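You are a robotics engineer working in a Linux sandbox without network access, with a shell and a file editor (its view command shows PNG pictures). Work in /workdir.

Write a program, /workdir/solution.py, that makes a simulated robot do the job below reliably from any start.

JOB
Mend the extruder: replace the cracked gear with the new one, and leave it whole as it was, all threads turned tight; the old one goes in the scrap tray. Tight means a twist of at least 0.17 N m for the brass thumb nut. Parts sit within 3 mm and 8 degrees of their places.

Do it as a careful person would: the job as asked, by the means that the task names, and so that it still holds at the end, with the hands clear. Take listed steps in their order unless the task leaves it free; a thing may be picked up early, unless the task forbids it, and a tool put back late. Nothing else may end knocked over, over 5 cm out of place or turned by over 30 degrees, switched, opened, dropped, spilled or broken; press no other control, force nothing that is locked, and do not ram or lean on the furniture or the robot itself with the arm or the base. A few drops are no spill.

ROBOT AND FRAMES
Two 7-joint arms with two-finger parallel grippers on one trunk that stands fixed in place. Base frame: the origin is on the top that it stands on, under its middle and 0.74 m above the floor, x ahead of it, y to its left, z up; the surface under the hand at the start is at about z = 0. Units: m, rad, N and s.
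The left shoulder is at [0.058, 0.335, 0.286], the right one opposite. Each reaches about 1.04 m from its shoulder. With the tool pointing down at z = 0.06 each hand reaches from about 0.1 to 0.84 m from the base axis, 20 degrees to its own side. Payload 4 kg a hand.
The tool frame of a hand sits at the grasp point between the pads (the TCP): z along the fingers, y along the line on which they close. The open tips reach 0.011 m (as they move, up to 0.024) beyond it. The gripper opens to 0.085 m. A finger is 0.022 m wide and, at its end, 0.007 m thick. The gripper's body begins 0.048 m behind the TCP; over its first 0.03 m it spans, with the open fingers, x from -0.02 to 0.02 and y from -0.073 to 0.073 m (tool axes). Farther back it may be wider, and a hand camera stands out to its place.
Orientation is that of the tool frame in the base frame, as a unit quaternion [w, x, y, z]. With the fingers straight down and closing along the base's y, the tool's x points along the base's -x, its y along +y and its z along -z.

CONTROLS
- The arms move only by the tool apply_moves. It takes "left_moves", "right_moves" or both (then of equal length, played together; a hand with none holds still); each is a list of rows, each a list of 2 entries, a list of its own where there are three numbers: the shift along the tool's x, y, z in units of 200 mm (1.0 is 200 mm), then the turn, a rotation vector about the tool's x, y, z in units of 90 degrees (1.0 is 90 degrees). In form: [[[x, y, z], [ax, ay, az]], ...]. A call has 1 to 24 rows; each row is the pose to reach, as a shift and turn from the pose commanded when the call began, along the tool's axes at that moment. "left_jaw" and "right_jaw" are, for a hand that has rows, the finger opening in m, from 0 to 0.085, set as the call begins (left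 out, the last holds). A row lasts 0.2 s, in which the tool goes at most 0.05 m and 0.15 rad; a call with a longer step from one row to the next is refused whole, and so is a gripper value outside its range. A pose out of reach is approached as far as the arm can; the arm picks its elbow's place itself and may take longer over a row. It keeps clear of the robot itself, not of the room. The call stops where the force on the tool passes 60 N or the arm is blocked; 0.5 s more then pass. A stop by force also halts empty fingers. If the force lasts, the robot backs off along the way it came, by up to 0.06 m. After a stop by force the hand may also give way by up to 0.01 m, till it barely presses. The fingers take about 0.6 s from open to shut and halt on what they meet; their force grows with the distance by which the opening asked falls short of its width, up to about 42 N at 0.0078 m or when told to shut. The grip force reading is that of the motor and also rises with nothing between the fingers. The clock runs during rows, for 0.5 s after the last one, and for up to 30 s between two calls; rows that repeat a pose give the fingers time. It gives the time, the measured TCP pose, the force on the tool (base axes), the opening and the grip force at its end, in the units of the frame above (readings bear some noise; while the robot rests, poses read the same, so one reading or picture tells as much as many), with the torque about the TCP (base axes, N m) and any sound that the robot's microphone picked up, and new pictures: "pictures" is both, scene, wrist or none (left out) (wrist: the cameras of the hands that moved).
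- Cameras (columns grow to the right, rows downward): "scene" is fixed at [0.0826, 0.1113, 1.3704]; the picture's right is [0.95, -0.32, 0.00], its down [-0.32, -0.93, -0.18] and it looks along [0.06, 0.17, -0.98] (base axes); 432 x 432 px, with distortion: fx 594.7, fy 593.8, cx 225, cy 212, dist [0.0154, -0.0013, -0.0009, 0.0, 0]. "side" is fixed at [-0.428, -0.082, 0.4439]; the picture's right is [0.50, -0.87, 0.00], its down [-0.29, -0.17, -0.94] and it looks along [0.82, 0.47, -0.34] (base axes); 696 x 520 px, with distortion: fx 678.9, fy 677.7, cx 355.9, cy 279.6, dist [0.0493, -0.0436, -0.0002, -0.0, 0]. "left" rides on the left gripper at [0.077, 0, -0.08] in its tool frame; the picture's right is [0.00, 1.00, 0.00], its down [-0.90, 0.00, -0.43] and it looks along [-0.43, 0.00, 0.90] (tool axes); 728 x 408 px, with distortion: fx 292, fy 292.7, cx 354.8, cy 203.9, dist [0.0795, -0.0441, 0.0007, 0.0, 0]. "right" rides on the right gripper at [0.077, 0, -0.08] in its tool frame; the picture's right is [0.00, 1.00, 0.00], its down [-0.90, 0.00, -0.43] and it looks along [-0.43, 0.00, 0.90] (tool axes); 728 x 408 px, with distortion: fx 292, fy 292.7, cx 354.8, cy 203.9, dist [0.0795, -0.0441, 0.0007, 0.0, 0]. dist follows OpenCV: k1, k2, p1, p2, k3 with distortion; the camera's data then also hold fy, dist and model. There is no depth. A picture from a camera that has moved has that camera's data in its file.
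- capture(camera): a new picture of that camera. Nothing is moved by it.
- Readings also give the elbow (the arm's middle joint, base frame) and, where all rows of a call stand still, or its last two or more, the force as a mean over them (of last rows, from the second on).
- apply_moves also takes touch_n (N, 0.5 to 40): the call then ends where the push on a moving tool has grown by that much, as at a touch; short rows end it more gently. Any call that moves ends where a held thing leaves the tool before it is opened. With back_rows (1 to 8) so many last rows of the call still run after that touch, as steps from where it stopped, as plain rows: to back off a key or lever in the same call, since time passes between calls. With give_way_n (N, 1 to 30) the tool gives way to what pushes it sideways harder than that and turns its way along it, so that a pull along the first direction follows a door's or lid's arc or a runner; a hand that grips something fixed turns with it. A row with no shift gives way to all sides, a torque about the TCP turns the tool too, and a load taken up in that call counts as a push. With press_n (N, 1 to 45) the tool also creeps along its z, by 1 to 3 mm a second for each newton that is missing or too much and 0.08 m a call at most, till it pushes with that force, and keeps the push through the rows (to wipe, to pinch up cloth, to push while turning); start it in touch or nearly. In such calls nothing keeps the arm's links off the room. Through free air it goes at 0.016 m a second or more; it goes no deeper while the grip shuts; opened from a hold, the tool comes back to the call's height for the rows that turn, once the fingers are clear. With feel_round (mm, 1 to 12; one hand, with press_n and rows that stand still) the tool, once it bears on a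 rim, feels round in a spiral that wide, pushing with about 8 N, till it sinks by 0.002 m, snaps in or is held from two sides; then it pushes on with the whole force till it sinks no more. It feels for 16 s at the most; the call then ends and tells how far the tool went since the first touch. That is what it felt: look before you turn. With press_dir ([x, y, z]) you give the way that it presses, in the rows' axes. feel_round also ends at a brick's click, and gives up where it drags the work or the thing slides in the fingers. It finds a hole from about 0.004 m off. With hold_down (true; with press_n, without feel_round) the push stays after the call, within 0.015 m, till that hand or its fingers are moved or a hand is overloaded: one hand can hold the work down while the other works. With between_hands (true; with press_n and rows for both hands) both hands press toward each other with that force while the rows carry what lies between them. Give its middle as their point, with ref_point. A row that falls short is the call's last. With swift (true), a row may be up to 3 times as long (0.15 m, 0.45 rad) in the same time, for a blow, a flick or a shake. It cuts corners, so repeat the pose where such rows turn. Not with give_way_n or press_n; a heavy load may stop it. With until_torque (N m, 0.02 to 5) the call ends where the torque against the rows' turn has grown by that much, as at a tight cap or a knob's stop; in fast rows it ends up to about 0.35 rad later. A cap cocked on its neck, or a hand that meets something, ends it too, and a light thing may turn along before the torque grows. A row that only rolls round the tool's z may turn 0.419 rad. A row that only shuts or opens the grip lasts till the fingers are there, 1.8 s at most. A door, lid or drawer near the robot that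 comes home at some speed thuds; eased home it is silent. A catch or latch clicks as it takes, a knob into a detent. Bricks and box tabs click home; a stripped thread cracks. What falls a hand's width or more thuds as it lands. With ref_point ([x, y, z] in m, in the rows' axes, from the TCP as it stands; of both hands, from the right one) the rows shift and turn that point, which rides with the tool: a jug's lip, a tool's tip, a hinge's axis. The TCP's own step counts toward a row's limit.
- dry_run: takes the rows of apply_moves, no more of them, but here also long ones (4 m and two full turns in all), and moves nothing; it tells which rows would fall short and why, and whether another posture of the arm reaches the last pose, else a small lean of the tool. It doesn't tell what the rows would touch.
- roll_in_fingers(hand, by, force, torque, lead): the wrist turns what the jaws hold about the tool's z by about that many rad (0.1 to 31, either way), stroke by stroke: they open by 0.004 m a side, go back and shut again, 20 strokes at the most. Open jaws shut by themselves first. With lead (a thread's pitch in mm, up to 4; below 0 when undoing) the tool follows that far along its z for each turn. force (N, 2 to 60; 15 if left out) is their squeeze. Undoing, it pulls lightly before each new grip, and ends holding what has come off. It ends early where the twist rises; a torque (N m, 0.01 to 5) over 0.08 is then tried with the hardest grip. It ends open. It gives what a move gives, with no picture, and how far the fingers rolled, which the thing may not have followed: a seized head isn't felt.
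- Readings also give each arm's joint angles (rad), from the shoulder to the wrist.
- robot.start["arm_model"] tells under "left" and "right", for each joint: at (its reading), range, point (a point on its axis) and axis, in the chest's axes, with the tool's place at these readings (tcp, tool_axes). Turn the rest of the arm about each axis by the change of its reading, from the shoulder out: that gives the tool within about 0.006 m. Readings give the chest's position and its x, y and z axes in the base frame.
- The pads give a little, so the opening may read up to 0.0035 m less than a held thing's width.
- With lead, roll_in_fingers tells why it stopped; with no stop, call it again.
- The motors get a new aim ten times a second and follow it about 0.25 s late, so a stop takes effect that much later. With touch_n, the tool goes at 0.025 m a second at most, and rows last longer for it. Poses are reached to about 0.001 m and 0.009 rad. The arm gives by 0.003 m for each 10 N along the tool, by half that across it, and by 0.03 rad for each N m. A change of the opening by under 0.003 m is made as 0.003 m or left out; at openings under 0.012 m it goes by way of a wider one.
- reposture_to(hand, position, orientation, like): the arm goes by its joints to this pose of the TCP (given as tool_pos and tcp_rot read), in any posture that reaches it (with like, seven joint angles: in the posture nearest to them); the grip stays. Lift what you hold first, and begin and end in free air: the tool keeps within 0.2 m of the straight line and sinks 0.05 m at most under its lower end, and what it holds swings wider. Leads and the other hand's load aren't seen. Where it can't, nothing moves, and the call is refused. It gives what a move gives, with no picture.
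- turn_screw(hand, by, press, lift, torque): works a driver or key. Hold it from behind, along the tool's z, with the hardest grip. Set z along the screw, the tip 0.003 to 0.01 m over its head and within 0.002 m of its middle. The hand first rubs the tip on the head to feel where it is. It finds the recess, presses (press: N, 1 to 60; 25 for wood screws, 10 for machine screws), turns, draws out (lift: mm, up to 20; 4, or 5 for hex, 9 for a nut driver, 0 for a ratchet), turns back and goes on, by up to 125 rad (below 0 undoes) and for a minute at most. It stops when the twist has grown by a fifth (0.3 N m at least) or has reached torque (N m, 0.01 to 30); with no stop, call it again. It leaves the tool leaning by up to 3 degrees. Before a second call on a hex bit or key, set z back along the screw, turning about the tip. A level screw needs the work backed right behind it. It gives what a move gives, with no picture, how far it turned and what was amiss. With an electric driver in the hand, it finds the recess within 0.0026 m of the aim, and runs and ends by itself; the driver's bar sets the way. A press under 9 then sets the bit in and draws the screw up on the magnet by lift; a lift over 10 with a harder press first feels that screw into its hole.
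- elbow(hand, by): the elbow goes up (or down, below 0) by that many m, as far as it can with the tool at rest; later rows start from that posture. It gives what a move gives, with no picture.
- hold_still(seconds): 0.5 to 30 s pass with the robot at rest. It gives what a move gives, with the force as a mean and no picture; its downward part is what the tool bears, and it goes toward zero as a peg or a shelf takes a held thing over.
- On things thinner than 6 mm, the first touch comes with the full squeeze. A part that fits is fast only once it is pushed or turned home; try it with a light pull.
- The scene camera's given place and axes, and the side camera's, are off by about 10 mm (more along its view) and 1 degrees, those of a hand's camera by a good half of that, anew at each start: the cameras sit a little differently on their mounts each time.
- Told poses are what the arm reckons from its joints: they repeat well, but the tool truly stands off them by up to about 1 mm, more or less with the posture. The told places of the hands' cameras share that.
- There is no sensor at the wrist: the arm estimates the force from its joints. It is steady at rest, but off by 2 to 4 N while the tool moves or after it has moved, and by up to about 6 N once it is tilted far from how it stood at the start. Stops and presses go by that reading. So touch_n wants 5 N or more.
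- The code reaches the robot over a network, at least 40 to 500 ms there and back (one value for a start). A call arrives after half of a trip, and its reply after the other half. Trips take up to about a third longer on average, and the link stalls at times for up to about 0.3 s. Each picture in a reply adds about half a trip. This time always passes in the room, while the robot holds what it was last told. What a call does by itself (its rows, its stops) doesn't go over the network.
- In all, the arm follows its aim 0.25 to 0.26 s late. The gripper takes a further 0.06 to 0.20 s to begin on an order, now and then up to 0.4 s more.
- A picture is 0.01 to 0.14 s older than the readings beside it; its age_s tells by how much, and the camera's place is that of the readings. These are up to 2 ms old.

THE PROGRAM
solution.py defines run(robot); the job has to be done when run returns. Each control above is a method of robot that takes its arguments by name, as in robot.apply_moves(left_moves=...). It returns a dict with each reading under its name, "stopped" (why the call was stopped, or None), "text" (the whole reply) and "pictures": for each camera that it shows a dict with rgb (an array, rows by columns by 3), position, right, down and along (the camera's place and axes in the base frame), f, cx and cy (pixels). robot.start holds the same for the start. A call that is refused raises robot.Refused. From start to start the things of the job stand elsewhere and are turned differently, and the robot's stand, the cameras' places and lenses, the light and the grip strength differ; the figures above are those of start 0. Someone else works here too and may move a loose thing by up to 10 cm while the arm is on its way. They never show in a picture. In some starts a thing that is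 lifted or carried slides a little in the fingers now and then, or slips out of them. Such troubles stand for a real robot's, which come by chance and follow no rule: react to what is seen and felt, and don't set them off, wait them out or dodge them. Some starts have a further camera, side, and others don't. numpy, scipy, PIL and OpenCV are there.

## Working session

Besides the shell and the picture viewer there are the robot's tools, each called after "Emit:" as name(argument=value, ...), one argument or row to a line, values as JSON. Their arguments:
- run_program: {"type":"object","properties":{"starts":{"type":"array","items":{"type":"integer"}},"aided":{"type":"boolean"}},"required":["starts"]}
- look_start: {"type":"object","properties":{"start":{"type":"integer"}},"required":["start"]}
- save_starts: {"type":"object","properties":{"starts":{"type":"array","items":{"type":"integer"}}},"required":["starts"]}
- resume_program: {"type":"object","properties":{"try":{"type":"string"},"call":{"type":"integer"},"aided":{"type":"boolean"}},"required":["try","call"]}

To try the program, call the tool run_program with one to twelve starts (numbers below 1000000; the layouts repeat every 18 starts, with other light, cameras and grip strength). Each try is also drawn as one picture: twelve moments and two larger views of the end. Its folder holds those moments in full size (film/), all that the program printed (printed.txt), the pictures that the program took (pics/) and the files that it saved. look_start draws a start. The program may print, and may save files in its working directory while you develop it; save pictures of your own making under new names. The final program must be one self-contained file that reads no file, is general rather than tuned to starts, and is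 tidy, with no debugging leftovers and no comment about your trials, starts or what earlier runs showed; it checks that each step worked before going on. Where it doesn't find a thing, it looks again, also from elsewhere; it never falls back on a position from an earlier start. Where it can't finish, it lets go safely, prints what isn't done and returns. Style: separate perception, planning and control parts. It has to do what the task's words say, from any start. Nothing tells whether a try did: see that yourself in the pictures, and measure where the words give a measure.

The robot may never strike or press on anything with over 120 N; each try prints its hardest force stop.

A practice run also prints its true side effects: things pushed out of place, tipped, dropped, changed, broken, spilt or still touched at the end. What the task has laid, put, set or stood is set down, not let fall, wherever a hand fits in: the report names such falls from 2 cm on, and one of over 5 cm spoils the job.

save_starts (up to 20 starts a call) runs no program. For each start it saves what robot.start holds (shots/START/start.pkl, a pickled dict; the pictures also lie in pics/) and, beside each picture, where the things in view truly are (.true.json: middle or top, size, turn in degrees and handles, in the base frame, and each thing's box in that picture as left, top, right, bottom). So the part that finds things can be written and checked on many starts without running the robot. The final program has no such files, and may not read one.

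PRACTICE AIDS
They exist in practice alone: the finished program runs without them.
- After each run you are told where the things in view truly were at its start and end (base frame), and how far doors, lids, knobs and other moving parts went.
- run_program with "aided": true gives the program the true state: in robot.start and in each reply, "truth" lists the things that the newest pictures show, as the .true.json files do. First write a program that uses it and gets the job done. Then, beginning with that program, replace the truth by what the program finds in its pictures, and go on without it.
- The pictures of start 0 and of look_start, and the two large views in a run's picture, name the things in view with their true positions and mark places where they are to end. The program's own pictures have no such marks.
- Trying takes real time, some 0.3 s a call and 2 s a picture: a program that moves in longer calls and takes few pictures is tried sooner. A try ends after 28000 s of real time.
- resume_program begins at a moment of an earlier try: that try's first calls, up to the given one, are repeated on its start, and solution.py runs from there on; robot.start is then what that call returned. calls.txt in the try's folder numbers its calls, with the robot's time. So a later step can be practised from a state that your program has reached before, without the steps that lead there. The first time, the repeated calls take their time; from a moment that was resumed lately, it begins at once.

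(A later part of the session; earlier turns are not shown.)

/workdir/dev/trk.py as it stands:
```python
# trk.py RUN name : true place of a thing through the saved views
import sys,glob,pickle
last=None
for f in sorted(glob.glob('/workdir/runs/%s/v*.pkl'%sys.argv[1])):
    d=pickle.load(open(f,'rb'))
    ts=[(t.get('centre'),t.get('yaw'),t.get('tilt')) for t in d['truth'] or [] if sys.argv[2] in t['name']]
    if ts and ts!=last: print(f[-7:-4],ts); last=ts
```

```bash
cd /workdir/dev && python lg.py 029_start12 225 345 | cut -c1-230
```

```text
 search thumb nut reach 0.02 score 1.00 [0.1853 0.324 0. ]
 locate thumb nut 0.70 [0.1854 0.324 0. ] ERR [0.4 0. 0. ] yaw 0.0 
=== step 3 begins after call 225
#227 t462.6 r go<travel<hover n12 j0.047 p[0.2005 0.2072 0.1305] y81.9 l0.2 o0.0472 g0 F[0.0, -1.5, -0.2] q7 0.10 e-0.01
#228 t465.8 r go<travel<hover n12 j0.047 p[0.1998 0.206 0.1298] y176.0 l-0.2 o0.0472 g0 F[-0.2, -0.7, 0.2] q7 1.49 e-0.08
#229 t467.0 elbow tuck_elbow<go<travel n0 {'hand': 'right', 'by': 0.3} p[0.2 0.206 0.1299] y176.0 l-0.2 o0.0472 g0 F[-0.4, -1.6, 0.8] q7 1.56 e-0.06
#230 t470.0 r go<travel<hover n12 j0.047 p[0.0852 0.1831 0.1507] y-136.2 l-0.1 o0.0472 g0 F[-0.1, -1.3, -0.6] q7 2.07 e-0.09
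#231 t471.7 elbow tuck_elbow<go<travel n0 {'hand': 'right', 'by': 0.3} p[0.0853 0.1833 0.1509] y-136.2 l-0.1 o0.0472 g0 F[0.3, -1.1, 0.6] q7 2.31 e-0.03
#232 t472.7 r go<grasp<lift_off n2 p[0.0856 0.1835 0.11 ] y-136.3 l-0.1 o0.0472 g0 F[-0.2, -1.5, 0.7] q7 2.29 e-0.03
#233 t474.6 r descend<close_on<grasp n6 p[0.0852 0.1837 0.0811] y-136.2 l0.4 o0.0472 g0 F[-0.4, -1.9, 1.8] q7 2.29 e-0.03
#234 t475.9 r set_jaw<close_on<grasp n1 j0.0 p[0.0855 0.1832 0.0808] y-136.2 l0.4 o0.0356 g44 F[0.0, -1.9, 0.5] q7 2.29 e-0.03
 take_measured idler bridge 0.62 moved [-0.2 -0.7 0. ] in hand [ 1. -0.4 42.8] ERR [ 0.2 -0.5 -0. ] yaw -0.3 
#236 t479.1 r ease_up<lift_off<take_off n12 {'touch_n': 13} p[0.0854 0.1835 0.1405] y-136.2 l0.4 o0.0356 g45 F[-0.2, -1.2, -1.8] q7 2.30 e-0.03
#238 t483.4 r go<travel<set_down n13 p[0.1459 0.0226 0.0829] y150.3 l0.4 o0.0356 g44 F[-0.2, -1.0, 0.6] q7 1.42 e0.02
#239 t486.1 r descend<set_down<lay_aside n10 p[0.1465 0.0239 0.0429] y149.9 l0.6 o0.0356 g44 F[-0.4, -1.2, 0.9] q7 1.45 e0.02 STOP row 10: touch
#240 t487.2 r descend<set_down<lay_aside n2 p[0.1465 0.0242 0.0428] y149.9 l0.6 o0.0356 g45 F[0.1, -1.5, 0.6] q7 1.45 e0.02 STOP row 2: touch
#241 t488.5 r set_jaw<release<set_down n1 j0.0466 p[0.1466 0.0243 0.0428] y149.9 l0.4 o0.0464 g0 F[0.1, -2.2, 0.5] q7 1.45 e0.02
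#242 t489.9 r go<set_down<lay_aside n4 p[0.1466 0.0233 0.1132] y149.9 l0.4 o0.0464 g0 F[0.1, -0.9, 0.1] q7 1.40 e0.02
 search idler bridge reach 0.02 score 0.82 [0.1465 0.0249 0. ]
 locate idler bridge 0.89 [0.1463 0.0248 0. ] ERR [ 0.3 -0.2 -0. ] yaw -0.1 
=== step 4 begins after call 243
#245 t493.4 r go<travel<hover n8 j0.025 p[0.1119 0.101 0.1305] y89.1 l0.2 o0.0245 g0 F[0.5, -2.3, 0.3] q7 0.40 e0.06
#246 t495.7 r go<travel<hover n8 j0.025 p[0.0793 0.1781 0.149 ] y27.9 l-0.2 o0.0245 g0 F[0.3, -1.7, 0.3] q7 -0.63 e0.11
#247 t497.8 elbow tuck_elbow<go<travel n0 {'hand': 'right', 'by': 0.3} p[0.0796 0.1778 0.1489] y27.9 l-0.2 o0.0245 g0 F[-0.2, -0.9, 0.0] q7 -0.99 e0.01
 search cracked gear reach 0.003 score 0.99 [0.0787 0.1778 0.039 ]
#249 t499.1 r go<grasp<lift_off n2 p[0.0795 0.1777 0.104 ] y27.9 l0.1 o0.0245 g0 F[0.6, -2.2, 1.7] q7 -0.98 e0.01
#250 t500.9 r descend<close_on<grasp n6 p[0.0798 0.1774 0.0787] y27.4 l0.1 o0.0245 g0 F[0.5, -1.4, 0.7] q7 -0.98 e0.01
#251 t502.2 r set_jaw<close_on<grasp n1 j0.0 p[0.0796 0.1777 0.0792] y27.4 l0.1 o0.0133 g45 F[0.5, -1.2, 0.9] q7 -0.98 e0.01
 take_measured cracked gear 0.45 moved [0.6 0.3 0. ] in hand [ 0.8 0. 40.2] ERR [ 1.2 0.1 -0. ] yaw 1.3 
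#253 t505.5 r ease_up<lift_off<take_off n12 {'touch_n': 13} p[0.0797 0.1787 0.1369] y27.4 l-0.1 o0.0133 g45 F[0.6, -0.3, -2.0] q7 -1.00 e0.01
#255 t509.8 r go<travel<set_down n9 p[0.1485 0.0323 0.1299] y-26.6 l-0.2 o0.0133 g45 F[0.0, -0.9, -0.7] q7 -1.59 e0.04
#256 t512.2 r go<travel<set_down n9 p[ 0.2401 -0.0732 0.079 ] y-50.1 l0.2 o0.0133 g45 F[0.8, -1.0, 0.7] q7 -1.45 e0.05
#257 t514.9 r descend<set_down<lay_aside n10 p[ 0.2398 -0.0727 0.0407] y-50.1 l0.3 o0.0133 g45 F[0.2, -0.5, 2.0] q7 -1.37 e0.04 STOP row 10: touch
#258 t515.9 r descend<set_down<lay_aside n2 p[ 0.2398 -0.0726 0.0407] y-50.1 l0.2 o0.0133 g45 F[0.0, -0.1, 1.5] q7 -1.37 e0.04 STOP row 2: touch
#259 t516.9 r set_jaw<release<set_down n1 j0.0243 p[ 0.24 -0.0729 0.0408] y-50.2 l-0.1 o0.0241 g0 F[0.0, -0.2, 1.1] q7 -1.38 e0.04
#260 t518.0 r go<set_down<lay_aside n2 p[ 0.2398 -0.0728 0.1107] y-50.2 l0.0 o0.0241 g0 F[0.5, -1.8, 0.1] q7 -1.52 e0.05
 search cracked gear reach 0.02 score 0.87 [ 0.2391 -0.0712 0. ]
 locate cracked gear 0.77 [ 0.24 -0.072 0. ] ERR [ 0. -0. 0.] yaw -0.5 
#263 t521.5 r go<retire<ready n8 p[ 0.2396 -0.0724 0.3698] y-50.1 l0.0 o0.0241 g0 F[0.5, -1.4, -1.2] q7 -1.84 e-0.01
#264 t523.5 r go<retire<ready n7 p[0.3727 0.0576 0.3386] y-0.3 l0.1 o0.0241 g0 F[-0.7, -1.5, 0.2] q7 -0.73 e0.05
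#266 t529.3 l go<travel<hover n12 j0.025 p[0.0451 0.6387 0.3893] y108.2 l0.2 o0.0248 g0 F[-0.4, 0.0, 1.5] q7 -0.28 e0.01
#267 t532.4 l go<travel<hover n12 j0.025 p[0.0243 0.4099 0.3903] y13.0 l0.2 o0.0248 g0 F[-3.6, 0.8, -1.3] q7 0.77 e0.26
#268 t534.6 elbow tuck_elbow<go<travel n0 {'hand': 'left', 'by': 0.3} p[0.0241 0.4105 0.3903] y13.2 l0.3 o0.0248 g0 F[-3.7, -0.1, -0.1] q7 1.38 e0.12
#269 t539.9 l go<travel<hover n11 j0.025 p[0.0112 0.2878 0.3886] y-39.3 l-0.4 o0.0248 g0 F[-1.9, -0.8, -0.1] q7 3.05 e0.29
 TROUBLE Blocked the left hand was held up (out of reach)
#270 t540.8 elbow tuck_elbow<travel<hover n0 {'hand': 'left', 'by': 0.3} p[0.0113 0.2878 0.3886] y-39.3 l-0.4 o0.0248 g0 F[-1.8, -0.9, -0.1] q7 3.05 e0.29
#271 dry travel<hover<fetch | left hand would fall short: row 2, 3, 4, 5, 6, 7, 8, 9, 10, 11, 12, 13, 14, 15, 16, 17, 18, 19 (row 2: the arm would meet the robot's body; short by 0.027 m and 0.209 rad
#272 dry travel<hover<fetch | left hand would fall short: row 2, 3, 4, 5, 6, 7, 8, 9, 10, 11, 12, 13, 14, 15, 16, 17, 18, 19 (row 2: joint 6, 7 at its end (1 is at the shoulder); short by 0.015 m and 
#273 dry travel<hover<fetch | left hand would fall short: row 2, 3, 4, 5, 6, 7, 8, 9, 10, 11, 12, 13, 14, 15, 16, 17, 18, 19, 20, 21, 22, 23 (row 2: the arm would meet the robot's body; short by 0.034
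#274 dry travel<hover<fetch | left hand would fall short: row 1, 2, 3, 4, 5, 6, 7, 8, 9, 10, 11, 12, 13, 14, 15, 16, 17, 18, 19, 20, 21, 22, 23 (row 1: the arm would meet the robot's body; short by 0.
#275 dry travel<hover<fetch | left hand would fall short: row 2, 3, 4, 5, 6, 7, 8, 9, 10, 11, 12, 13, 14, 15, 16, 17, 18, 19, 20, 21, 22, 23 (row 2: joint 6, 7 at its end (1 is at the shoulder); short
 TROUBLE Blocked the left hand has no way there
#276 t544.0 elbow tuck_elbow<travel<hover n0 {'hand': 'left', 'by': 0.3} p[0.0113 0.2878 0.3887] y-39.3 l-0.4 o0.0248 g0 F[-1.8, -0.9, 0.0] q7 3.05 e0.29
#277 dry travel<hover<fetch | left hand would fall short: row 1, 2, 3, 4, 5, 6, 7, 8, 9, 10, 11, 12, 13, 14, 15, 16 (row 1: the arm would meet the robot's body; short by 0.039 m and 0.035 rad; another
#278 dry travel<hover<fetch | left hand would fall short: row 2, 3, 4, 5, 6, 7, 8, 9, 10, 11, 12, 13, 14, 15, 16, 17, 18 (row 2: the arm would meet the robot's body; short by 0.036 m and 0.052 rad; an
#279 dry travel<hover<fetch | left hand would fall short: row 2, 3, 4, 5, 6, 7, 8, 9, 10, 11, 12, 13, 14, 15, 16, 17, 18, 19 (row 2: joint 6, 7 at its end (1 is at the shoulder); short by 0.019 m and 
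#280 dry travel<hover<fetch | left hand would fall short: row 1, 2, 3, 4, 5, 6, 7, 8, 9, 10, 11, 12, 13, 14, 15, 16, 17, 18, 19 (row 1: the arm would meet the robot's body; short by 0.037 m and 0.052 
#281 dry travel<hover<fetch | left hand would fall short: row 2, 3, 4, 5, 6, 7, 8, 9, 10, 11, 12, 13, 14, 15, 16, 17, 18 (row 2: joint 6, 7 at its end (1 is at the shoulder); short by 0.02 m and 0.052
#282 dry travel<hover<fetch | left hand would fall short: row 2, 3, 4, 5, 6, 7, 8, 9, 10, 11, 12, 13, 14, 15, 16, 17, 18, 19, 20, 21 (row 2: joint 6, 7 at its end (1 is at the shoulder); short by 0.00
 TROUBLE Blocked the left hand has no way there
#283 t547.1 elbow tuck_elbow<retire<ready n0 {'hand': 'left', 'by': 0.3} p[0.0113 0.2878 0.3887] y-39.3 l-0.4 o0.0248 g0 F[-1.8, -0.9, -0.1] q7 3.05 e0.29
#284 dry retire<ready<travel | left hand would fall short: row 12, 13, 14, 15, 16, 17, 18, 19, 20 (row 12: joint 1 at its end (1 is at the shoulder); short by 0.02 m and 0.0 rad; another posture of th
#285 dry retire<ready<travel | left hand would fall short: row 12, 13, 14, 15, 16, 17, 18, 19, 20 (row 12: joint 1 at its end (1 is at the shoulder); short by 0.023 m and 0.0 rad; another posture of t
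#287 t550.6 l go<retire<ready n11 p[0.1953 0.5336 0.3917] y-39.3 l-0.4 o0.0248 g0 F[-3.0, -1.2, -0.1] q7 2.36 e-0.19
#288 t552.8 elbow tuck_elbow<go<retire n0 {'hand': 'left', 'by': 0.3} p[0.195 0.5338 0.3916] y-39.3 l-0.4 o0.0248 g0 F[-2.0, -0.4, 0.1] q7 1.94 e-0.08
#289 t555.6 l go<retire<ready n11 p[0.0591 0.8101 0.3404] y0.1 l0.5 o0.0248 g0 F[-1.1, -2.0, 3.0] q7 1.38 e0.07
#291 t560.1 r go<travel<hover n13 j0.025 p[ 0.2718 -0.0433 0.3621] y99.7 l-0.2 o0.0241 g0 F[0.3, -0.8, 0.4] q7 0.82 e-0.00
#292 t563.1 r go<travel<hover n12 j0.025 p[ 0.2396 -0.0732 0.109 ] y129.9 l-0.0 o0.0241 g0 F[0.1, -1.8, 1.6] q7 1.40 e0.01
 search cracked gear reach 0.035 score 1.00 [ 0.2411 -0.0728 0. ]
 locate cracked gear 0.74 [ 0.2402 -0.0729 0. ] ERR [ 0.2 -0.9 0. ] yaw -0.6 
#294 t564.4 r go<grasp<fetch n2 p[ 0.2403 -0.0723 0.0658] y129.8 l-0.2 o0.0241 g0 F[0.4, -1.8, 0.9] q7 1.41 e0.01
#295 t566.3 r descend<close_on<grasp n6 p[ 0.2403 -0.0724 0.0394] y129.8 l-0.0 o0.0241 g0 F[0.0, -1.7, 1.8] q7 1.42 e0.00
#296 t567.6 r set_jaw<close_on<grasp n1 j0.0 p[ 0.2402 -0.0725 0.0393] y129.8 l-0.0 o0.0000 g35 F[0.0, -1.7, 1.8] q7 1.42 e0.00
#297 t568.9 r set_jaw<close_on<grasp n1 j0.025 p[ 0.2402 -0.0725 0.0393] y129.8 l-0.0 o0.0248 g0 F[0.0, -1.7, 1.8] q7 1.42 e0.00
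#298 t570.0 r go<close_on<grasp n2 p[ 0.2404 -0.0729 0.1099] y129.8 l-0.2 o0.0248 g0 F[-0.4, -0.3, -0.8] q7 1.40 e0.01
#300 t574.4 r go<retire<ready n13 p[0.3715 0.0593 0.3383] y129.9 l0.0 o0.0248 g0 F[-0.2, -1.7, 0.5] q7 1.44 e0.01
#301 dry travel<hover<fetch | left hand would fall short: row 13, 14, 15, 16, 17, 18, 19, 20, 21, 22, 23 (row 13: the arm would meet the robot's body; short by 0.0 m and 0.314 rad; another posture of 
#303 t579.6 l go<travel<hover n10 j0.025 p[0.0746 0.5419 0.3898] y-25.1 l0.1 o0.0248 g0 F[-0.9, -1.1, 0.3] q7 2.20 e-0.07
#304 t580.5 elbow tuck_elbow<go<travel n0 {'hand': 'left', 'by': 0.3} p[0.0743 0.5421 0.3894] y-25.4 l0.0 o0.0248 g0 F[-1.2, -0.8, -0.4] q7 2.21 e-0.07
#305 t587.4 l go<travel<hover n10 j0.025 p[0.113 0.2166 0.3438] y-50.7 l0.6 o0.0248 g0 F[-3.5, 0.0, 1.7] q7 0.76 e-0.26
#306 t590.1 elbow tuck_elbow<go<travel n0 {'hand': 'left', 'by': 0.3} p[0.1132 0.2167 0.344 ] y-50.7 l0.2 o0.0248 g0 F[-3.1, 0.0, 1.1] q7 0.06 e-0.08
#307 t592.9 l go<travel<hover n10 j0.025 p[ 0.24 -0.0738 0.1094] y-51.2 l-0.2 o0.0248 g0 F[-1.6, 0.5, 1.9] q7 -0.54 e0.07
 search cracked gear reach 0.035 score 0.00 [ 0.2708 -0.0763 0. ]
 locate cracked gear NONE
 search cracked gear reach 0.13 score 0.12 [ 0.1463 -0.0704 0. ]
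 locate cracked gear NONE
#309 dry retire<ready<circle | left hand would fall short: row 16, 17, 18, 19, 20, 21, 22 (row 16: joint 6, 7 at its end (1 is at the shoulder); short by 0.043 m and 0.0 rad; another posture of the ar
#310 dry retire<ready<circle | left hand would fall short: row 16, 17, 18, 19, 20, 21, 22 (row 16: joint 6, 7 at its end (1 is at the shoulder); short by 0.023 m and 0.0 rad; another posture of the ar
#312 t599.3 l go<retire<ready n13 p[0.0867 0.2735 0.3904] y-51.2 l-0.3 o0.0248 g0 F[-1.5, -0.9, -1.4] q7 0.15 e-0.11
#313 t600.2 elbow tuck_elbow<go<retire n0 {'hand': 'left', 'by': 0.3} p[0.0866 0.2735 0.3903] y-51.2 l-0.3 o0.0248 g0 F[-1.4, -0.9, -1.6] q7 0.15 e-0.11
#314 t603.5 l go<retire<ready n13 p[0.0775 0.4651 0.3901] y0.1 l-0.2 o0.0248 g0 F[-1.2, -1.1, 1.8] q7 -0.05 e0.29
#315 t607.6 elbow tuck_elbow<go<retire n0 {'hand': 'left', 'by': 0.3} p[0.0777 0.4651 0.3902] y0.1 l-0.1 o0.0248 g0 F[-0.8, 0.3, 1.0] q7 1.27 e0.06
#316 t610.7 l go<retire<ready n12 p[0.0592 0.81 0.3404] y0.1 l-0.1 o0.0248 g0 F[-3.1, -0.5, 0.4] q7 1.72 e-0.04
#318 t614.8 r go<travel<travel_to_any n13 p[ 0.2365 -0.0711 0.1999] y160.2 l0.0 o0.0248 g0 F[0.3, -0.7, 0.7] q7 1.85 e-0.00
 search cracked gear reach 0.25 score 0.85 [ 0.1675 -0.0478 0. ]
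 search cracked gear reach 0.11 score 0.15 [0.1937 0.1997 0.038 ]
#321 t617.4 r go<travel<travel_to_any n3 p[ 0.1811 -0.0538 0.13 ] y159.0 l0.2 o0.0248 g0 F[0.5, -2.0, 1.0] q7 1.62 e-0.00
#324 t621.2 r go<travel<travel_to_any n12 p[ 0.162 -0.062 0.1297] y69.2 l-0.2 o0.0248 g0 F[0.8, -0.3, 1.1] q7 0.17 e0.02
#327 t625.1 r go<travel<travel_to_any n12 p[ 0.1534 -0.0417 0.13 ] y-20.9 l0.1 o0.0248 g0 F[0.6, -1.5, -0.5] q7 -1.21 e0.07
#328 t626.6 elbow tuck_elbow<go<travel n0 {'hand': 'right', 'by': 0.3} p[ 0.1534 -0.0417 0.1301] y-20.8 l0.1 o0.0248 g0 F[0.7, -1.5, -0.3] q7 -1.36 e0.04
 posture cracked gear 0.56 [322, 325, 329] [ 0.1614 -0.0358 0.013 ] tilt 3 low -1.3 ERR [0.4 0.2 0. ] yaw 1.0 
#331 t639.5 r go<retire<ready n12 p[0.3722 0.0566 0.34 ] y0.0 l-0.1 o0.0248 g0 F[0.5, -1.8, 0.8] q7 -0.71 e0.05
#333 t645.3 l go<travel<approach n14 j0.025 p[0.1902 0.3497 0.3395] y-111.6 l-0.0 o0.0248 g0 F[-1.8, 0.0, 0.5] q7 2.44 e-0.10
#334 t646.9 elbow tuck_elbow<go<travel n0 {'hand': 'left', 'by': 0.3} p[0.1905 0.3509 0.3391] y-111.3 l-0.2 o0.0248 g0 F[-1.5, 1.0, 0.3] q7 2.24 e-0.04
#335 t650.4 l go<travel<approach n13 j0.025 p[ 0.1607 -0.0345 0.1084] y-119.8 l0.4 o0.0248 g0 F[-0.8, -2.3, -1.8] q7 1.67 e-0.20
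#336 t652.6 elbow tuck_elbow<go<travel n0 {'hand': 'left', 'by': 0.3} p[ 0.1614 -0.0349 0.1086] y-119.7 l0.1 o0.0248 g0 F[-0.6, 0.5, 0.2] q7 1.18 e-0.07
#337 t656.1 l descend<close_on<pinch n14 p[ 0.1606 -0.0348 0.0391] y-119.7 l0.1 o0.0248 g0 F[-2.8, -0.2, 0.4] q7 1.33 e-0.08
#338 t657.4 l set_jaw<close_on<pinch n1 j0.0 p[ 0.1606 -0.0347 0.0391] y-119.7 l0.3 o0.0130 g45 F[-3.2, -0.1, 0.5] q7 1.33 e-0.08
#339 t661.0 l ease_up<pinch<recover n15 {'touch_n': 13} p[ 0.161 -0.0352 0.1098] y-119.7 l0.2 o0.0130 g45 F[-1.7, -1.2, 0.2] q7 1.23 e-0.09
#340 t662.3 elbow tuck_elbow<travel<travel_to_any n0 {'hand': 'left', 'by': 0.3} p[ 0.161 -0.0352 0.1095] y-119.7 l0.2 o0.0130 g45 F[-0.6, -0.1, 1.0] q7 1.10 e-0.06
#342 t667.4 l go<travel<travel_to_any n13 p[0.272 0.3286 0.1799] y-103.4 l0.2 o0.0130 g45 F[-1.5, -1.0, 1.3] q7 1.81 e0.00
#343 t672.1 l go<travel<travel_to_any n12 p[0.4034 0.595 0.1193] y-101.6 l0.3 o0.0130 g45 F[-0.8, -2.7, 1.6] q7 1.78 e0.16
#344 t674.2 elbow tuck_elbow<go<travel n0 {'hand': 'left', 'by': 0.3} p[0.4032 0.595 0.119 ] y-101.6 l0.3 o0.0130 g45 F[-0.5, -0.6, 0.8] q7 2.24 e0.05
 search scrap tray reach 0.13 score 0.55 [0.4042 0.5461 0. ] ERR [4.2 9.1 0. ] yaw -86.6 
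```

```bash
cd /workdir/dev && python lg.py 029_start12 344 480 | cut -c1-170 | grep -v elbow | head -90
```

```text
 search scrap tray reach 0.13 score 0.55 [0.4042 0.5461 0. ] ERR [4.2 9.1 0. ] yaw -86.6 
#347 t676.1 l go<travel<set_down n2 p[0.4017 0.5477 0.085 ] y-102.3 l0.2 o0.0130 g45 F[-1.3, 0.5, 0.9] q7 2.13 e0.05
#348 t678.9 l descend<set_down<discard n10 p[0.4013 0.5471 0.0427] y-102.9 l0.1 o0.0130 g45 F[-2.7, -0.3, 1.5] q7 2.10 e0.05 STOP row 10 (left hand): touch
#349 t679.9 l set_jaw<release<set_down n1 j0.024 p[0.4013 0.5471 0.0427] y-102.9 l0.1 o0.0241 g0 F[-2.7, 0.0, 0.9] q7 2.10 e0.05
#350 t681.7 l go<set_down<discard n2 p[0.4015 0.5463 0.1136] y-103.1 l-0.2 o0.0241 g0 F[-3.2, -1.2, 0.7] q7 2.16 e0.05
#352 t683.3 l go<travel<travel_to_any n2 p[0.4127 0.5899 0.1604] y-102.6 l0.2 o0.0241 g0 F[-1.6, -2.5, 0.9] q7 2.25 e0.05
 search scrap tray reach 0.13 score 0.88 [0.4033 0.5447 0. ] ERR [3.3 7.7 0. ] yaw 0.6 
 search gear reach 0.04 score 1.00 [0.4036 0.5498 0.004 ]
#355 t686.2 l go<travel<travel_to_any n6 p[0.3962 0.5625 0.1999] y-57.4 l0.2 o0.0241 g0 F[-1.8, -0.2, -0.4] q7 1.54 e0.02
 search cracked gear reach 0.25 score 0.25 [0.4832 0.5465 0. ]
 search cracked gear reach 0.11 score 0.12 [0.0808 0.1397 0.038 ]
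#358 t690.5 l go<travel<travel_to_any n12 p[0.4036 0.5496 0.2002] y36.4 l0.4 o0.0241 g0 F[-2.9, -0.1, 0.7] q7 0.02 e-0.02
#359 t693.3 l go<travel<travel_to_any n11 p[0.4118 0.5369 0.1997] y122.6 l-0.1 o0.0241 g0 F[-2.4, -2.1, 2.7] q7 -1.38 e-0.05
 search cracked gear reach 0.25 score 0.29 [0.4299 0.6005 0. ]
 search cracked gear reach 0.11 score 0.28 [0.1785 0.2416 0.038 ]
#362 t697.3 l go<retire<ready n8 p[0.2844 0.6684 0.3393] y122.6 l0.3 o0.0241 g0 F[-2.1, -0.1, 0.6] q7 -0.98 e-0.05
#363 t700.1 l go<retire<ready n7 p[0.0609 0.8105 0.3409] y122.6 l0.1 o0.0241 g0 F[-2.0, -0.7, 0.5] q7 -0.31 e-0.08
#366 t705.0 r go<travel<travel_to_any n9 p[0.3733 0.1706 0.3396] y53.3 l-30.3 o0.0248 g0 F[-0.4, -1.4, 0.3] q7 -0.03 e0.02
#367 t707.3 r go<travel<travel_to_any n8 p[0.376 0.4458 0.1903] y53.2 l-29.7 o0.0248 g0 F[-0.2, -2.6, -0.7] q7 -0.27 e0.02
#370 t709.4 r go<travel<travel_to_any n2 p[0.3712 0.4549 0.1898] y68.5 l-30.3 o0.0248 g0 F[-0.4, -2.4, 0.3] q7 0.06 e0.01
#373 t711.1 r go<travel<travel_to_any n2 p[0.3618 0.4509 0.1904] y83.5 l-30.0 o0.0248 g0 F[1.0, -1.1, 0.4] q7 0.38 e-0.00
 posture cracked gear 0.07 [368, 371, 374] [0.4035 0.567 0.028 ] tilt 75 low -1.9 ERR [ 2.5 21. 11. ] yaw 5.5 
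#376 t723.5 r go<retire<lookouts n11 p[0.3716 0.0582 0.3392] y83.4 l-0.0 o0.0248 g0 F[0.3, -1.1, 0.2] q7 0.61 e0.01
 search cracked gear reach 0.7 score 0.30 [0.7749 0.3486 0. ] ERR [ 373.9 -197.4 -4. ] yaw -20.0 
 search cracked gear reach 0.11 score 0.42 [0.1273 0.1343 0.038 ] ERR [-273.7 -411.7 34. ] yaw 19.2 
#379 t727.5 r go<travel<travel_to_any n7 p[0.5976 0.1812 0.3411] y43.5 l-29.9 o0.0248 g0 F[-0.8, -1.5, -1.0] q7 0.10 e0.02
#382 t729.9 r go<travel<travel_to_any n2 p[0.562 0.2314 0.3391] y28.8 l-30.2 o0.0248 g0 F[-1.4, -1.4, 1.1] q7 -0.23 e0.06
#385 t732.1 r go<travel<travel_to_any n1 p[0.5605 0.2339 0.3404] y28.2 l-30.1 o0.0248 g0 F[-0.5, -1.8, 0.7] q7 -0.24 e0.06
 posture cracked gear 0.07 [380, 383, 386] [0.7532 0.3264 0.026 ] tilt 115 low 2.5 ERR [ 352.2 -219.6 9. ] yaw -21.7 
#388 t743.1 r go<retire<ready n7 p[0.372 0.0577 0.3397] y28.4 l0.1 o0.0248 g0 F[1.0, -1.6, 2.0] q7 -0.18 e0.06
#390 t747.6 l go<travel<travel_to_any n12 p[0.2427 0.6118 0.3405] y29.1 l-9.4 o0.0241 g0 F[-0.8, 0.5, 1.5] q7 0.58 e0.01
#391 t751.2 l go<travel<travel_to_any n11 p[0.5384 0.5187 0.1995] y21.2 l-9.9 o0.0241 g0 F[0.9, -1.0, 0.0] q7 -0.01 e0.01
 search cracked gear reach 0.25 score 0.20 [0.4564 0.5913 0. ]
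 search cracked gear reach 0.11 score 0.12 [0.0785 0.2808 0.038 ]
#394 t756.3 l go<retire<ready n9 p[0.3152 0.6885 0.3392] y21.3 l0.0 o0.0241 g0 F[-0.7, -0.9, 0.7] q7 0.61 e-0.00
#395 t758.7 l go<retire<ready n8 p[0.0599 0.8102 0.3402] y21.4 l0.0 o0.0241 g0 F[0.2, -0.1, 0.4] q7 1.28 e-0.02
#397 t763.3 r go<travel<travel_to_any n11 p[0.1141 0.136 0.16 ] y-8.5 l0.4 o0.0248 g0 F[0.3, -1.4, 0.1] q7 -1.22 e0.09
#401 t768.9 r go<travel<travel_to_any n12 p[0.1256 0.1197 0.1587] y81.9 l-0.0 o0.0248 g0 F[-0.8, -1.1, 0.7] q7 -0.12 e-0.04
#404 t772.8 r go<travel<travel_to_any n12 p[0.1441 0.1321 0.1585] y171.4 l0.1 o0.0248 g0 F[0.4, -1.2, 0.5] q7 1.23 e-0.10
 posture cracked gear 0.04 [399, 402, 406] [0.1363 0.1326 0.119 ] tilt 111 low 94.5 ERR [-264.7 -413.4 102. ] yaw 25.3 
#408 t789.4 r go<retire<ready n10 p[0.373 0.0584 0.3396] y171.4 l-0.3 o0.0248 g0 F[0.6, -1.5, 0.9] q7 2.05 e-0.02
#410 t793.7 l go<travel<travel_to_any n9 p[0.29 0.6775 0.34 ] y39.2 l-0.1 o0.0241 g0 F[-0.6, -0.7, -0.3] q7 0.34 e-0.01
#411 t796.7 l go<travel<travel_to_any n8 p[0.4724 0.7034 0.2005] y42.3 l-0.1 o0.0241 g0 F[-1.8, -1.0, 0.0] q7 0.04 e-0.01
 search cracked gear reach 0.25 score 0.23 [0.4827 0.5396 0. ]
 search cracked gear reach 0.11 score 0.12 [0.0916 0.2512 0.038 ]
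#414 t801.5 l go<retire<ready n9 p[0.2688 0.7337 0.3696] y42.3 l-0.1 o0.0241 g0 F[-2.4, 1.0, -0.1] q7 0.41 e-0.01
#415 t804.5 l go<retire<ready n8 p[0.0588 0.8099 0.3406] y42.3 l-0.0 o0.0241 g0 F[0.1, -0.1, 2.5] q7 0.92 e-0.02
#417 t808.4 r go<travel<travel_to_any n8 p[0.3906 0.2335 0.2596] y128.8 l-13.9 o0.0248 g0 F[0.2, -2.1, 0.4] q7 1.31 e-0.01
#418 t810.5 r go<travel<travel_to_any n7 p[0.4103 0.4358 0.1299] y79.6 l-30.1 o0.0248 g0 F[-0.1, -1.4, -0.3] q7 0.43 e0.00
#421 t812.4 r go<travel<travel_to_any n2 p[0.4309 0.4365 0.1302] y64.0 l-30.2 o0.0248 g0 F[-1.2, -1.6, 0.5] q7 0.10 e0.02
#424 t814.3 r go<travel<travel_to_any n2 p[0.4412 0.4221 0.1306] y49.2 l-29.9 o0.0248 g0 F[-0.8, -1.0, 0.2] q7 -0.23 e0.03
 posture cracked gear 0.10 [419, 422, 425] [0.4689 0.5157 0.026 ] tilt 93 low -1.0 ERR [ 67.9 -30.3 9. ] yaw 1.0 
#427 t825.9 r go<retire<ready n13 p[0.3729 0.0565 0.3393] y49.3 l0.0 o0.0248 g0 F[0.6, -1.2, 1.4] q7 0.10 e0.03
#429 t830.7 l go<travel<travel_to_any n14 p[0.3433 0.6122 0.1981] y90.5 l-20.0 o0.0241 g0 F[-0.3, -1.2, 1.6] q7 -1.26 e-0.02
 search cracked gear reach 0.25 score 0.27 [0.4022 0.6181 0. ]
 search cracked gear reach 0.11 score 0.12 [0.0941 0.2399 0.038 ]
#432 t836.5 l go<retire<ready n14 p[0.0618 0.8112 0.3394] y90.2 l0.0 o0.0241 g0 F[-2.4, 0.8, 0.9] q7 0.21 e-0.06
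#434 t839.4 r go<travel<travel_to_any n9 p[0.3188 0.39 0.3394] y70.3 l-29.9 o0.0248 g0 F[-0.7, -1.6, -0.6] q7 0.09 e0.02
#437 t840.9 r go<travel<travel_to_any n1 p[0.3194 0.3898 0.3402] y70.3 l-30.1 o0.0248 g0 F[-0.5, -1.3, -0.2] q7 0.09 e0.02
#440 t842.3 r go<travel<travel_to_any n1 p[0.3202 0.39 0.3409] y70.3 l-30.1 o0.0248 g0 F[0.3, -1.7, -0.7] q7 0.09 e0.02
 posture cracked gear 0.03 [435, 438, 441] [0.3887 0.6108 0.029 ] tilt 89 low 1.7 ERR [-12.3 64.8 12. ] yaw 4.3 
#443 t853.1 r go<travel<travel_to_any n5 p[0.1986 0.4206 0.2005] y96.9 l-30.2 o0.0248 g0 F[0.2, -1.9, 0.6] q7 0.53 e-0.00
 search cracked gear reach 0.25 score 0.28 [0.2119 0.3187 0. ]
 search cracked gear reach 0.11 score 0.12 [0.0751 0.1997 0.038 ]
#446 t858.1 r go<travel<travel_to_any n14 p[0.2276 0.2694 0.1305] y-178.1 l-0.0 o0.0248 g0 F[0.2, -0.1, 1.0] q7 1.79 e-0.03
#449 t861.5 r go<travel<travel_to_any n9 p[0.2242 0.2789 0.1298] y129.1 l-0.3 o0.0248 g0 F[-0.5, -1.8, 0.4] q7 0.96 e-0.00
#450 t863.9 r go<travel<travel_to_any n9 p[0.2078 0.3052 0.1298] y77.1 l0.2 o0.0248 g0 F[0.3, -1.5, 0.3] q7 0.10 e0.02
#453 t867.9 r go<travel<travel_to_any n12 p[0.1971 0.3227 0.13 ] y-13.2 l-0.0 o0.0248 g0 F[0.7, -2.7, 0.5] q7 -1.40 e0.05
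 posture cracked gear 0.03 [447, 451, 454] [0.1882 0.3221 0.027 ] tilt 84 low -1.7 ERR [-212.8 -223.9 10. ] yaw 20.1 
#456 t879.3 r go<travel<travel_to_any n13 p[0.2775 0.3116 0.2002] y71.2 l-10.1 o0.0248 g0 F[-1.0, -1.2, 0.7] q7 0.11 e0.03
 search cracked gear reach 0.25 score 0.38 [0.1817 0.3227 0. ]
 search cracked gear reach 0.11 score 0.28 [0.12 0.2874 0.038 ]
#459 t884.1 r go<travel<travel_to_any n13 p[0.1874 0.3221 0.1302] y-10.4 l-0.1 o0.0248 g0 F[0.3, -1.1, 0.8] q7 -1.36 e0.05
#462 t888.1 r go<travel<travel_to_any n12 p[0.2286 0.299 0.1296] y79.3 l-0.0 o0.0248 g0 F[-0.5, -1.3, -0.3] q7 0.17 e0.02
#465 t892.0 r go<travel<travel_to_any n12 p[0.2372 0.3128 0.1301] y169.6 l-0.1 o0.0248 g0 F[-0.5, -1.6, 0.1] q7 1.63 e-0.02
 posture cracked gear 0.02 [460, 463, 466] [0.19 0.3151 0.0255] tilt 90 low -1.6 ERR [-211. -230.9 8.5] yaw -4.1 
#468 t902.6 r go<travel<travel_to_any n9 p[0.3473 0.3128 0.1593] y101.6 l-12.1 o0.0248 g0 F[0.2, -1.9, 1.5] q7 0.75 e0.00
#469 t905.0 r go<travel<travel_to_any n8 p[0.4243 0.313 0.2002] y56.7 l-19.9 o0.0248 g0 F[-0.4, -0.9, -0.1] q7 0.05 e0.03
 search cracked gear reach 0.25 score 0.31 [0.3518 0.3961 0. ]
 search cracked gear reach 0.11 score 0.12 [0.0518 0.245 0.038 ]
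#472 t909.1 r go<travel<travel_to_any n10 p[0.2685 0.2849 0.2003] y20.2 l-8.1 o0.0248 g0 F[-1.2, -0.7, 1.7] q7 -0.76 e0.06
#473 t911.8 r go<travel<travel_to_any n10 p[0.2675 0.2838 0.2001] y-52.6 l15.5 o0.0248 g0 F[1.6, -1.4, 0.6] q7 -1.73 e0.07
#475 t916.1 r go<travel<travel_to_any n9 p[0.3172 0.3519 0.1301] y-66.9 l20.1 o0.0248 g0 F[0.2, -1.1, 0.4] q7 -2.08 e0.01
#478 t919.9 r go<travel<travel_to_any n12 p[0.2332 0.255 0.1299] y-22.1 l9.9 o0.0248 g0 F[-0.1, -2.8, 0.3] q7 -1.51 e-0.01
#479 t923.1 r go<travel<travel_to_any n12 p[0.3235 0.3266 0.1301] y68.1 l-10.2 o0.0248 g0 F[-0.5, -1.2, 0.5] q7 -0.10 e-0.04
```

```bash
cd /workdir && ls runs/029_start12 | grep -v '^v' | head -30; ls runs/029_start12 | grep '^v3[4-9]'
```

```text
calls.txt
film
film.png
log.txt
pics
printed.txt
q106.pkl
q122.pkl
q136.pkl
q155.pkl
q182.pkl
q329.pkl
q374.pkl
q386.pkl
q406.pkl
q425.pkl
q441.pkl
q454.pkl
q466.pkl
q485.pkl
solution.py
space.pkl
state1.gz
state2.gz
state3.gz
state4.gz
v345.pkl
v353.pkl
v356.pkl
v360.pkl
v368.pkl
v371.pkl
v374.pkl
v380.pkl
v383.pkl
v386.pkl
v392.pkl
v399.pkl
```

```bash
cd /workdir/dev && sed -i 's/^for f in sorted(glob.glob(\(.*\))):/for f in sorted(glob.glob(\1),key=lambda f:int(f.split("\/v")[-1][:-4])):/; s/print(f\[-7:-4\],ts)/print(f.split("\/v")[-1][:-4],ts)/' trk.py && python trk.py 029_start17 leaflet | cut -c1-120 | head; python trk.py 029_start17 gear | cut -c1-160 | tail -8; grep -n "INJECT\|VERDICT\|TROUBLE\|===" ../runs/029_start17/log.txt | cut -c1-150 | head -40
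```

```text
010 [([0.297, 0.098, 0.133], -145.0, 0)]
149 [([0.34, 0.037, 0.133], -167.0, 0)]
168 [([0.326, 0.031, 0.133], -166.0, 0)]
010 [([0.218, 0.37, 0.013], -134.0, 0), ([0.124, 0.191, 0.052], -141.0, 0)]
136 [([0.218, 0.37, 0.013], -134.0, 0), ([0.123, 0.191, 0.052], -143.0, 0)]
149 [([0.218, 0.37, 0.013], -134.0, 0), ([0.577, 0.145, 0.013], -128.0, 0)]
192 [([0.218, 0.37, 0.013], -134.0, 0), ([0.539, 0.369, 0.094], -129.0, 1)]
200 [([0.218, 0.37, 0.013], -134.0, 0), ([0.544, 0.424, 0.017], -127.0, 0)]
210 [([0.219, 0.37, 0.013], -134.0, 0), ([0.544, 0.424, 0.017], -127.0, 0)]
225 [([0.113, 0.263, 0.03], 34.0, 66), ([0.544, 0.424, 0.017], -127.0, 0)]
1:=== step 0 begins after call 0
75:=== step 1 begins after call 32
117:=== step 2 begins after call 74
159:=== step 3 begins after call 116
175:=== step 4 begins after call 129
259:=== step 5 begins after call 200
274:INJECT new gear [0.1717 0.1987 0.1989] [16. 14.  0.]
279:   TROUBLE Dropped the new gear slipped out of the fingers
422:   TROUBLE Trouble the new gear is nowhere to be seen
423:VERDICT LOST new gear from 219 0.13/t69/z-1 0.12/t106/z8 0.17/t99/z-2 0.13/t108/z13 0.06/t92/z33 0.15/t102/z-0 0.13/t108/z5 0.04/t87/z-2 0.04/t99/
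```

View /workdir/runs/029_start17/film.png

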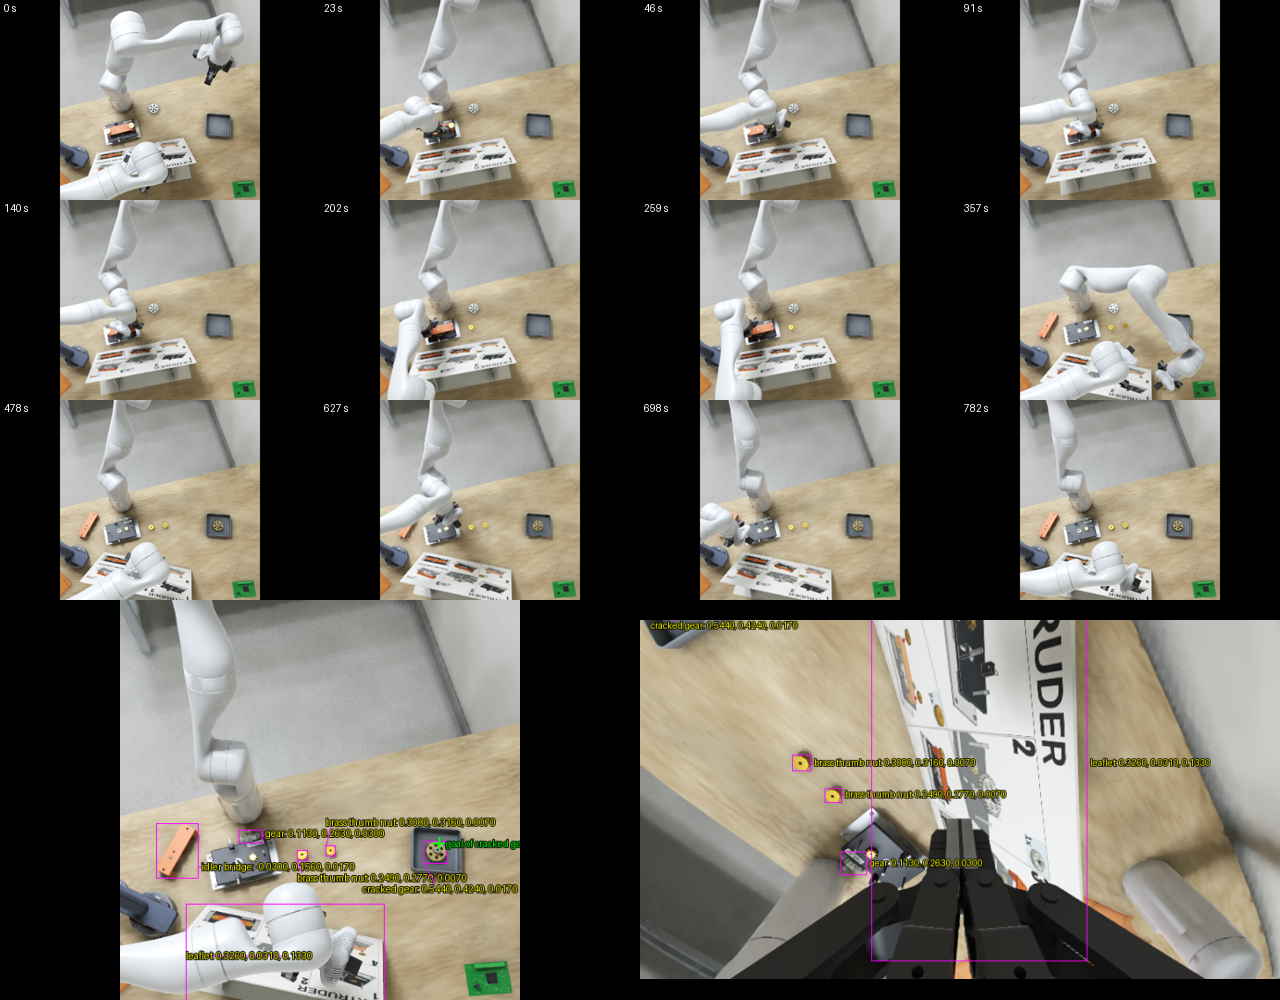

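```bash
cd /workdir/dev && python lg.py 029_start17 136 172 | cut -c1-190; grep -n leaflet ../runs/029_start17/log.txt | cut -c1-150 | head -5; python lg.py 029_start17 219 250 q | cut -c1-170 | head -20
```

```text
 take_measured cracked gear 0.46 moved [-0.3 0.5 0. ] in hand [ 0.6 -0.6 39. ] ERR [0. 0.8 0. ] yaw -0.4 
#137 t304.7 r ease_up<lift_off<take_off n12 {'touch_n': 13} p[0.1237 0.1918 0.1368] y53.3 l-0.0 o0.0132 g43 F[0.4, 0.5, -2.5] q7 -0.51 e-0.01
#138 dry travel<set_down<lay_aside | right hand would fall short: row 14, 15, 16, 17 (row 14: joint 6 at its end (1 is at the shoulder); short by 0.024 m and 0.052 rad; another posture of th
#139 dry travel<set_down<lay_aside | right hand would fall short: row 12, 13, 14, 15 (row 12: joint 4, 6 at its end (1 is at the shoulder); short by 0.049 m and 0.105 rad; another posture of
#140 dry travel<set_down<lay_aside | right hand would fall short: row 14 (row 14: joint 4 at its end (1 is at the shoulder); short by 0.022 m and 0.0 rad; another posture of the arm reaches 
#142 t309.5 r go<travel<set_down n11 p[0.3583 0.2463 0.1801] y72.2 l-0.1 o0.0132 g44 F[-0.2, -1.1, 0.1] q7 0.14 e-0.01
#143 t312.4 r go<travel<set_down n11 p[0.576 0.1453 0.0781] y72.9 l0.3 o0.0132 g44 F[0.3, 0.9, -1.2] q7 0.51 e-0.01
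#144 t313.6 r descend<set_down<lay_aside n10 p[0.5763 0.1458 0.0752] y72.8 l0.1 o0.0132 g43 F[0.9, 0.2, -3.1] q7 0.51 e-0.01 STOP row 3: touch
#145 t314.9 r descend<set_down<lay_aside n9 p[0.5756 0.1448 0.0669] y72.9 l0.1 o0.0132 g44 F[0.8, 0.5, -0.3] q7 0.50 e-0.01 STOP row 4: touch
#146 t317.3 r descend<set_down<lay_aside n8 p[0.5772 0.1453 0.0392] y72.5 l-0.4 o0.0132 g44 F[2.3, -0.3, 0.2] q7 0.50 e-0.01 STOP row 8: touch
#147 t319.1 r set_jaw<release<set_down n1 j0.0247 p[0.5763 0.1449 0.039 ] y72.5 l-0.0 o0.0252 g0 F[2.1, 1.0, 1.1] q7 0.50 e-0.01
#148 t320.1 r go<set_down<lay_aside n2 p[0.5758 0.1445 0.1099] y72.5 l-0.1 o0.0252 g0 F[0.5, -0.5, -2.1] q7 0.50 e-0.01
 search cracked gear reach 0.02 score 1.00 [0.5769 0.1449 0. ]
 locate cracked gear 0.80 [0.5774 0.1451 0. ] ERR [ 0.4 0.1 -0. ] yaw -0.1 
#151 t324.3 r go<retire<ready n11 p[0.3714 0.0654 0.3399] y72.5 l0.2 o0.0252 g0 F[1.1, -0.3, -1.5] q7 0.32 e-0.02
#152 t325.6 elbow tuck_elbow<travel<hover n0 {'hand': 'left', 'by': 0.3} p[0.0608 0.8108 0.3404] y-180.0 l-0.0 o0.0853 g0 F[0.4, -0.4, -1.9] q7 -1.39 e-0.05
#154 t331.8 l go<travel<hover n10 j0.025 p[0.307 0.6413 0.3389] y117.3 l0.2 o0.0252 g0 F[1.0, -1.7, -0.7] q7 -1.10 e-0.01
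#155 t334.4 l go<travel<hover n10 j0.025 p[0.515 0.4214 0.2817] y70.5 l-0.5 o0.0252 g0 F[0.4, -0.8, -1.6] q7 -1.08 e0.02
#156 t336.8 l go<travel<hover n9 j0.025 p[0.5783 0.1449 0.112 ] y70.5 l0.2 o0.0252 g0 F[-0.3, 0.8, 0.7] q7 -1.65 e0.03
#157 t337.6 l go<travel<hover n1 p[0.5767 0.1468 0.1089] y70.5 l-0.1 o0.0252 g0 F[-0.6, 0.4, -0.4] q7 -1.65 e0.03
 search cracked gear reach 0.035 score 0.90 [0.5732 0.14 0. ]
 locate cracked gear 0.82 [0.5741 0.1424 0.0052] ERR [-2.7 -2.4 5.2] yaw -0.3 
#160 t339.5 l go<travel<travel_to_any n2 p[0.5737 0.1473 0.1571] y85.1 l0.3 o0.0252 g0 F[0.1, -0.9, -1.3] q7 -1.85 e0.01
 search cracked gear reach 0.035 score 1.00 [0.575 0.1407 0. ]
 locate cracked gear 0.86 [0.5744 0.1415 0.0011] ERR [-2.5 -3.3 1.1] yaw -0.1 
#163 t341.4 l go<travel<travel_to_any n2 p[0.6015 0.1666 0.0855] y74.4 l0.2 o0.0252 g0 F[-0.7, -0.8, -1.1] q7 -1.66 e0.03
 search cracked gear reach 0.035 score 0.46 [0.5798 0.1685 0. ]
 locate cracked gear NONE
#166 t343.6 l go<travel<travel_to_any n4 p[0.5466 0.1227 0.0854] y79.6 l29.5 o0.0252 g0 F[-1.7, -1.1, 0.4] q7 -1.36 e0.09
#167 t345.2 elbow tuck_elbow<go<travel n0 {'hand': 'left', 'by': 0.3} p[0.5464 0.1229 0.0852] y79.8 l29.5 o0.0252 g0 F[0.8, -1.2, 0.0] q7 -1.10 e0.03
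 search cracked gear reach 0.035 score 0.85 [0.5765 0.1405 0. ]
 locate cracked gear 0.55 [0.5769 0.1422 0.0006] ERR [ 0. -2.5 0.6] yaw -0.8 
#170 t349.5 l go<travel<travel_to_any n13 p[0.5769 0.1949 0.106 ] y-19.9 l-0.3 o0.0252 g0 F[-0.7, -0.7, -0.2] q7 -0.04 e0.04
 search cracked gear reach 0.035 score 1.00 [0.5759 0.145 0. ]
 locate cracked gear 0.80 [0.5777 0.1453 0.0019] ERR [1. 0.4 1.9] yaw -0.1 
17:   search leaflet reach 0.7 score 0.07 [0.1445 0.187  0.    ] ERR [-152.5   89.    -0.5] yaw 66.9 (true tilt 0)
18:   search leaflet reach 0.7 score 0.06 [0.1445 0.187  0.    ] ERR [-152.5   89.    -0.5] yaw 66.9 (true tilt 0)
19:   search leaflet reach 0.7 score 0.94 [0.2832 0.0976 0.    ] ERR [-13.8  -0.4  -0.5] yaw -1.9 (true tilt 0)
51:   search leaflet reach 0.7 score 0.07 [0.1538 0.1824 0.    ] ERR [-143.2   84.4   -0.5] yaw 66.9 (true tilt 0)
52:   search leaflet reach 0.7 score 0.06 [0.1492 0.1731 0.    ] ERR [-147.8   75.1   -0.5] yaw 70.3 (true tilt 0)
(219) TROUBLE Dropped the new gear slipped out of the fingers
(236) posture new gear 0.13 [229, 233, 236] [0.1131 0.2622 0.029 ] tilt 69 low -1.2 ERR [ 0.1 -0.8 -1. ] yaw 5.8 (true tilt 66)
```

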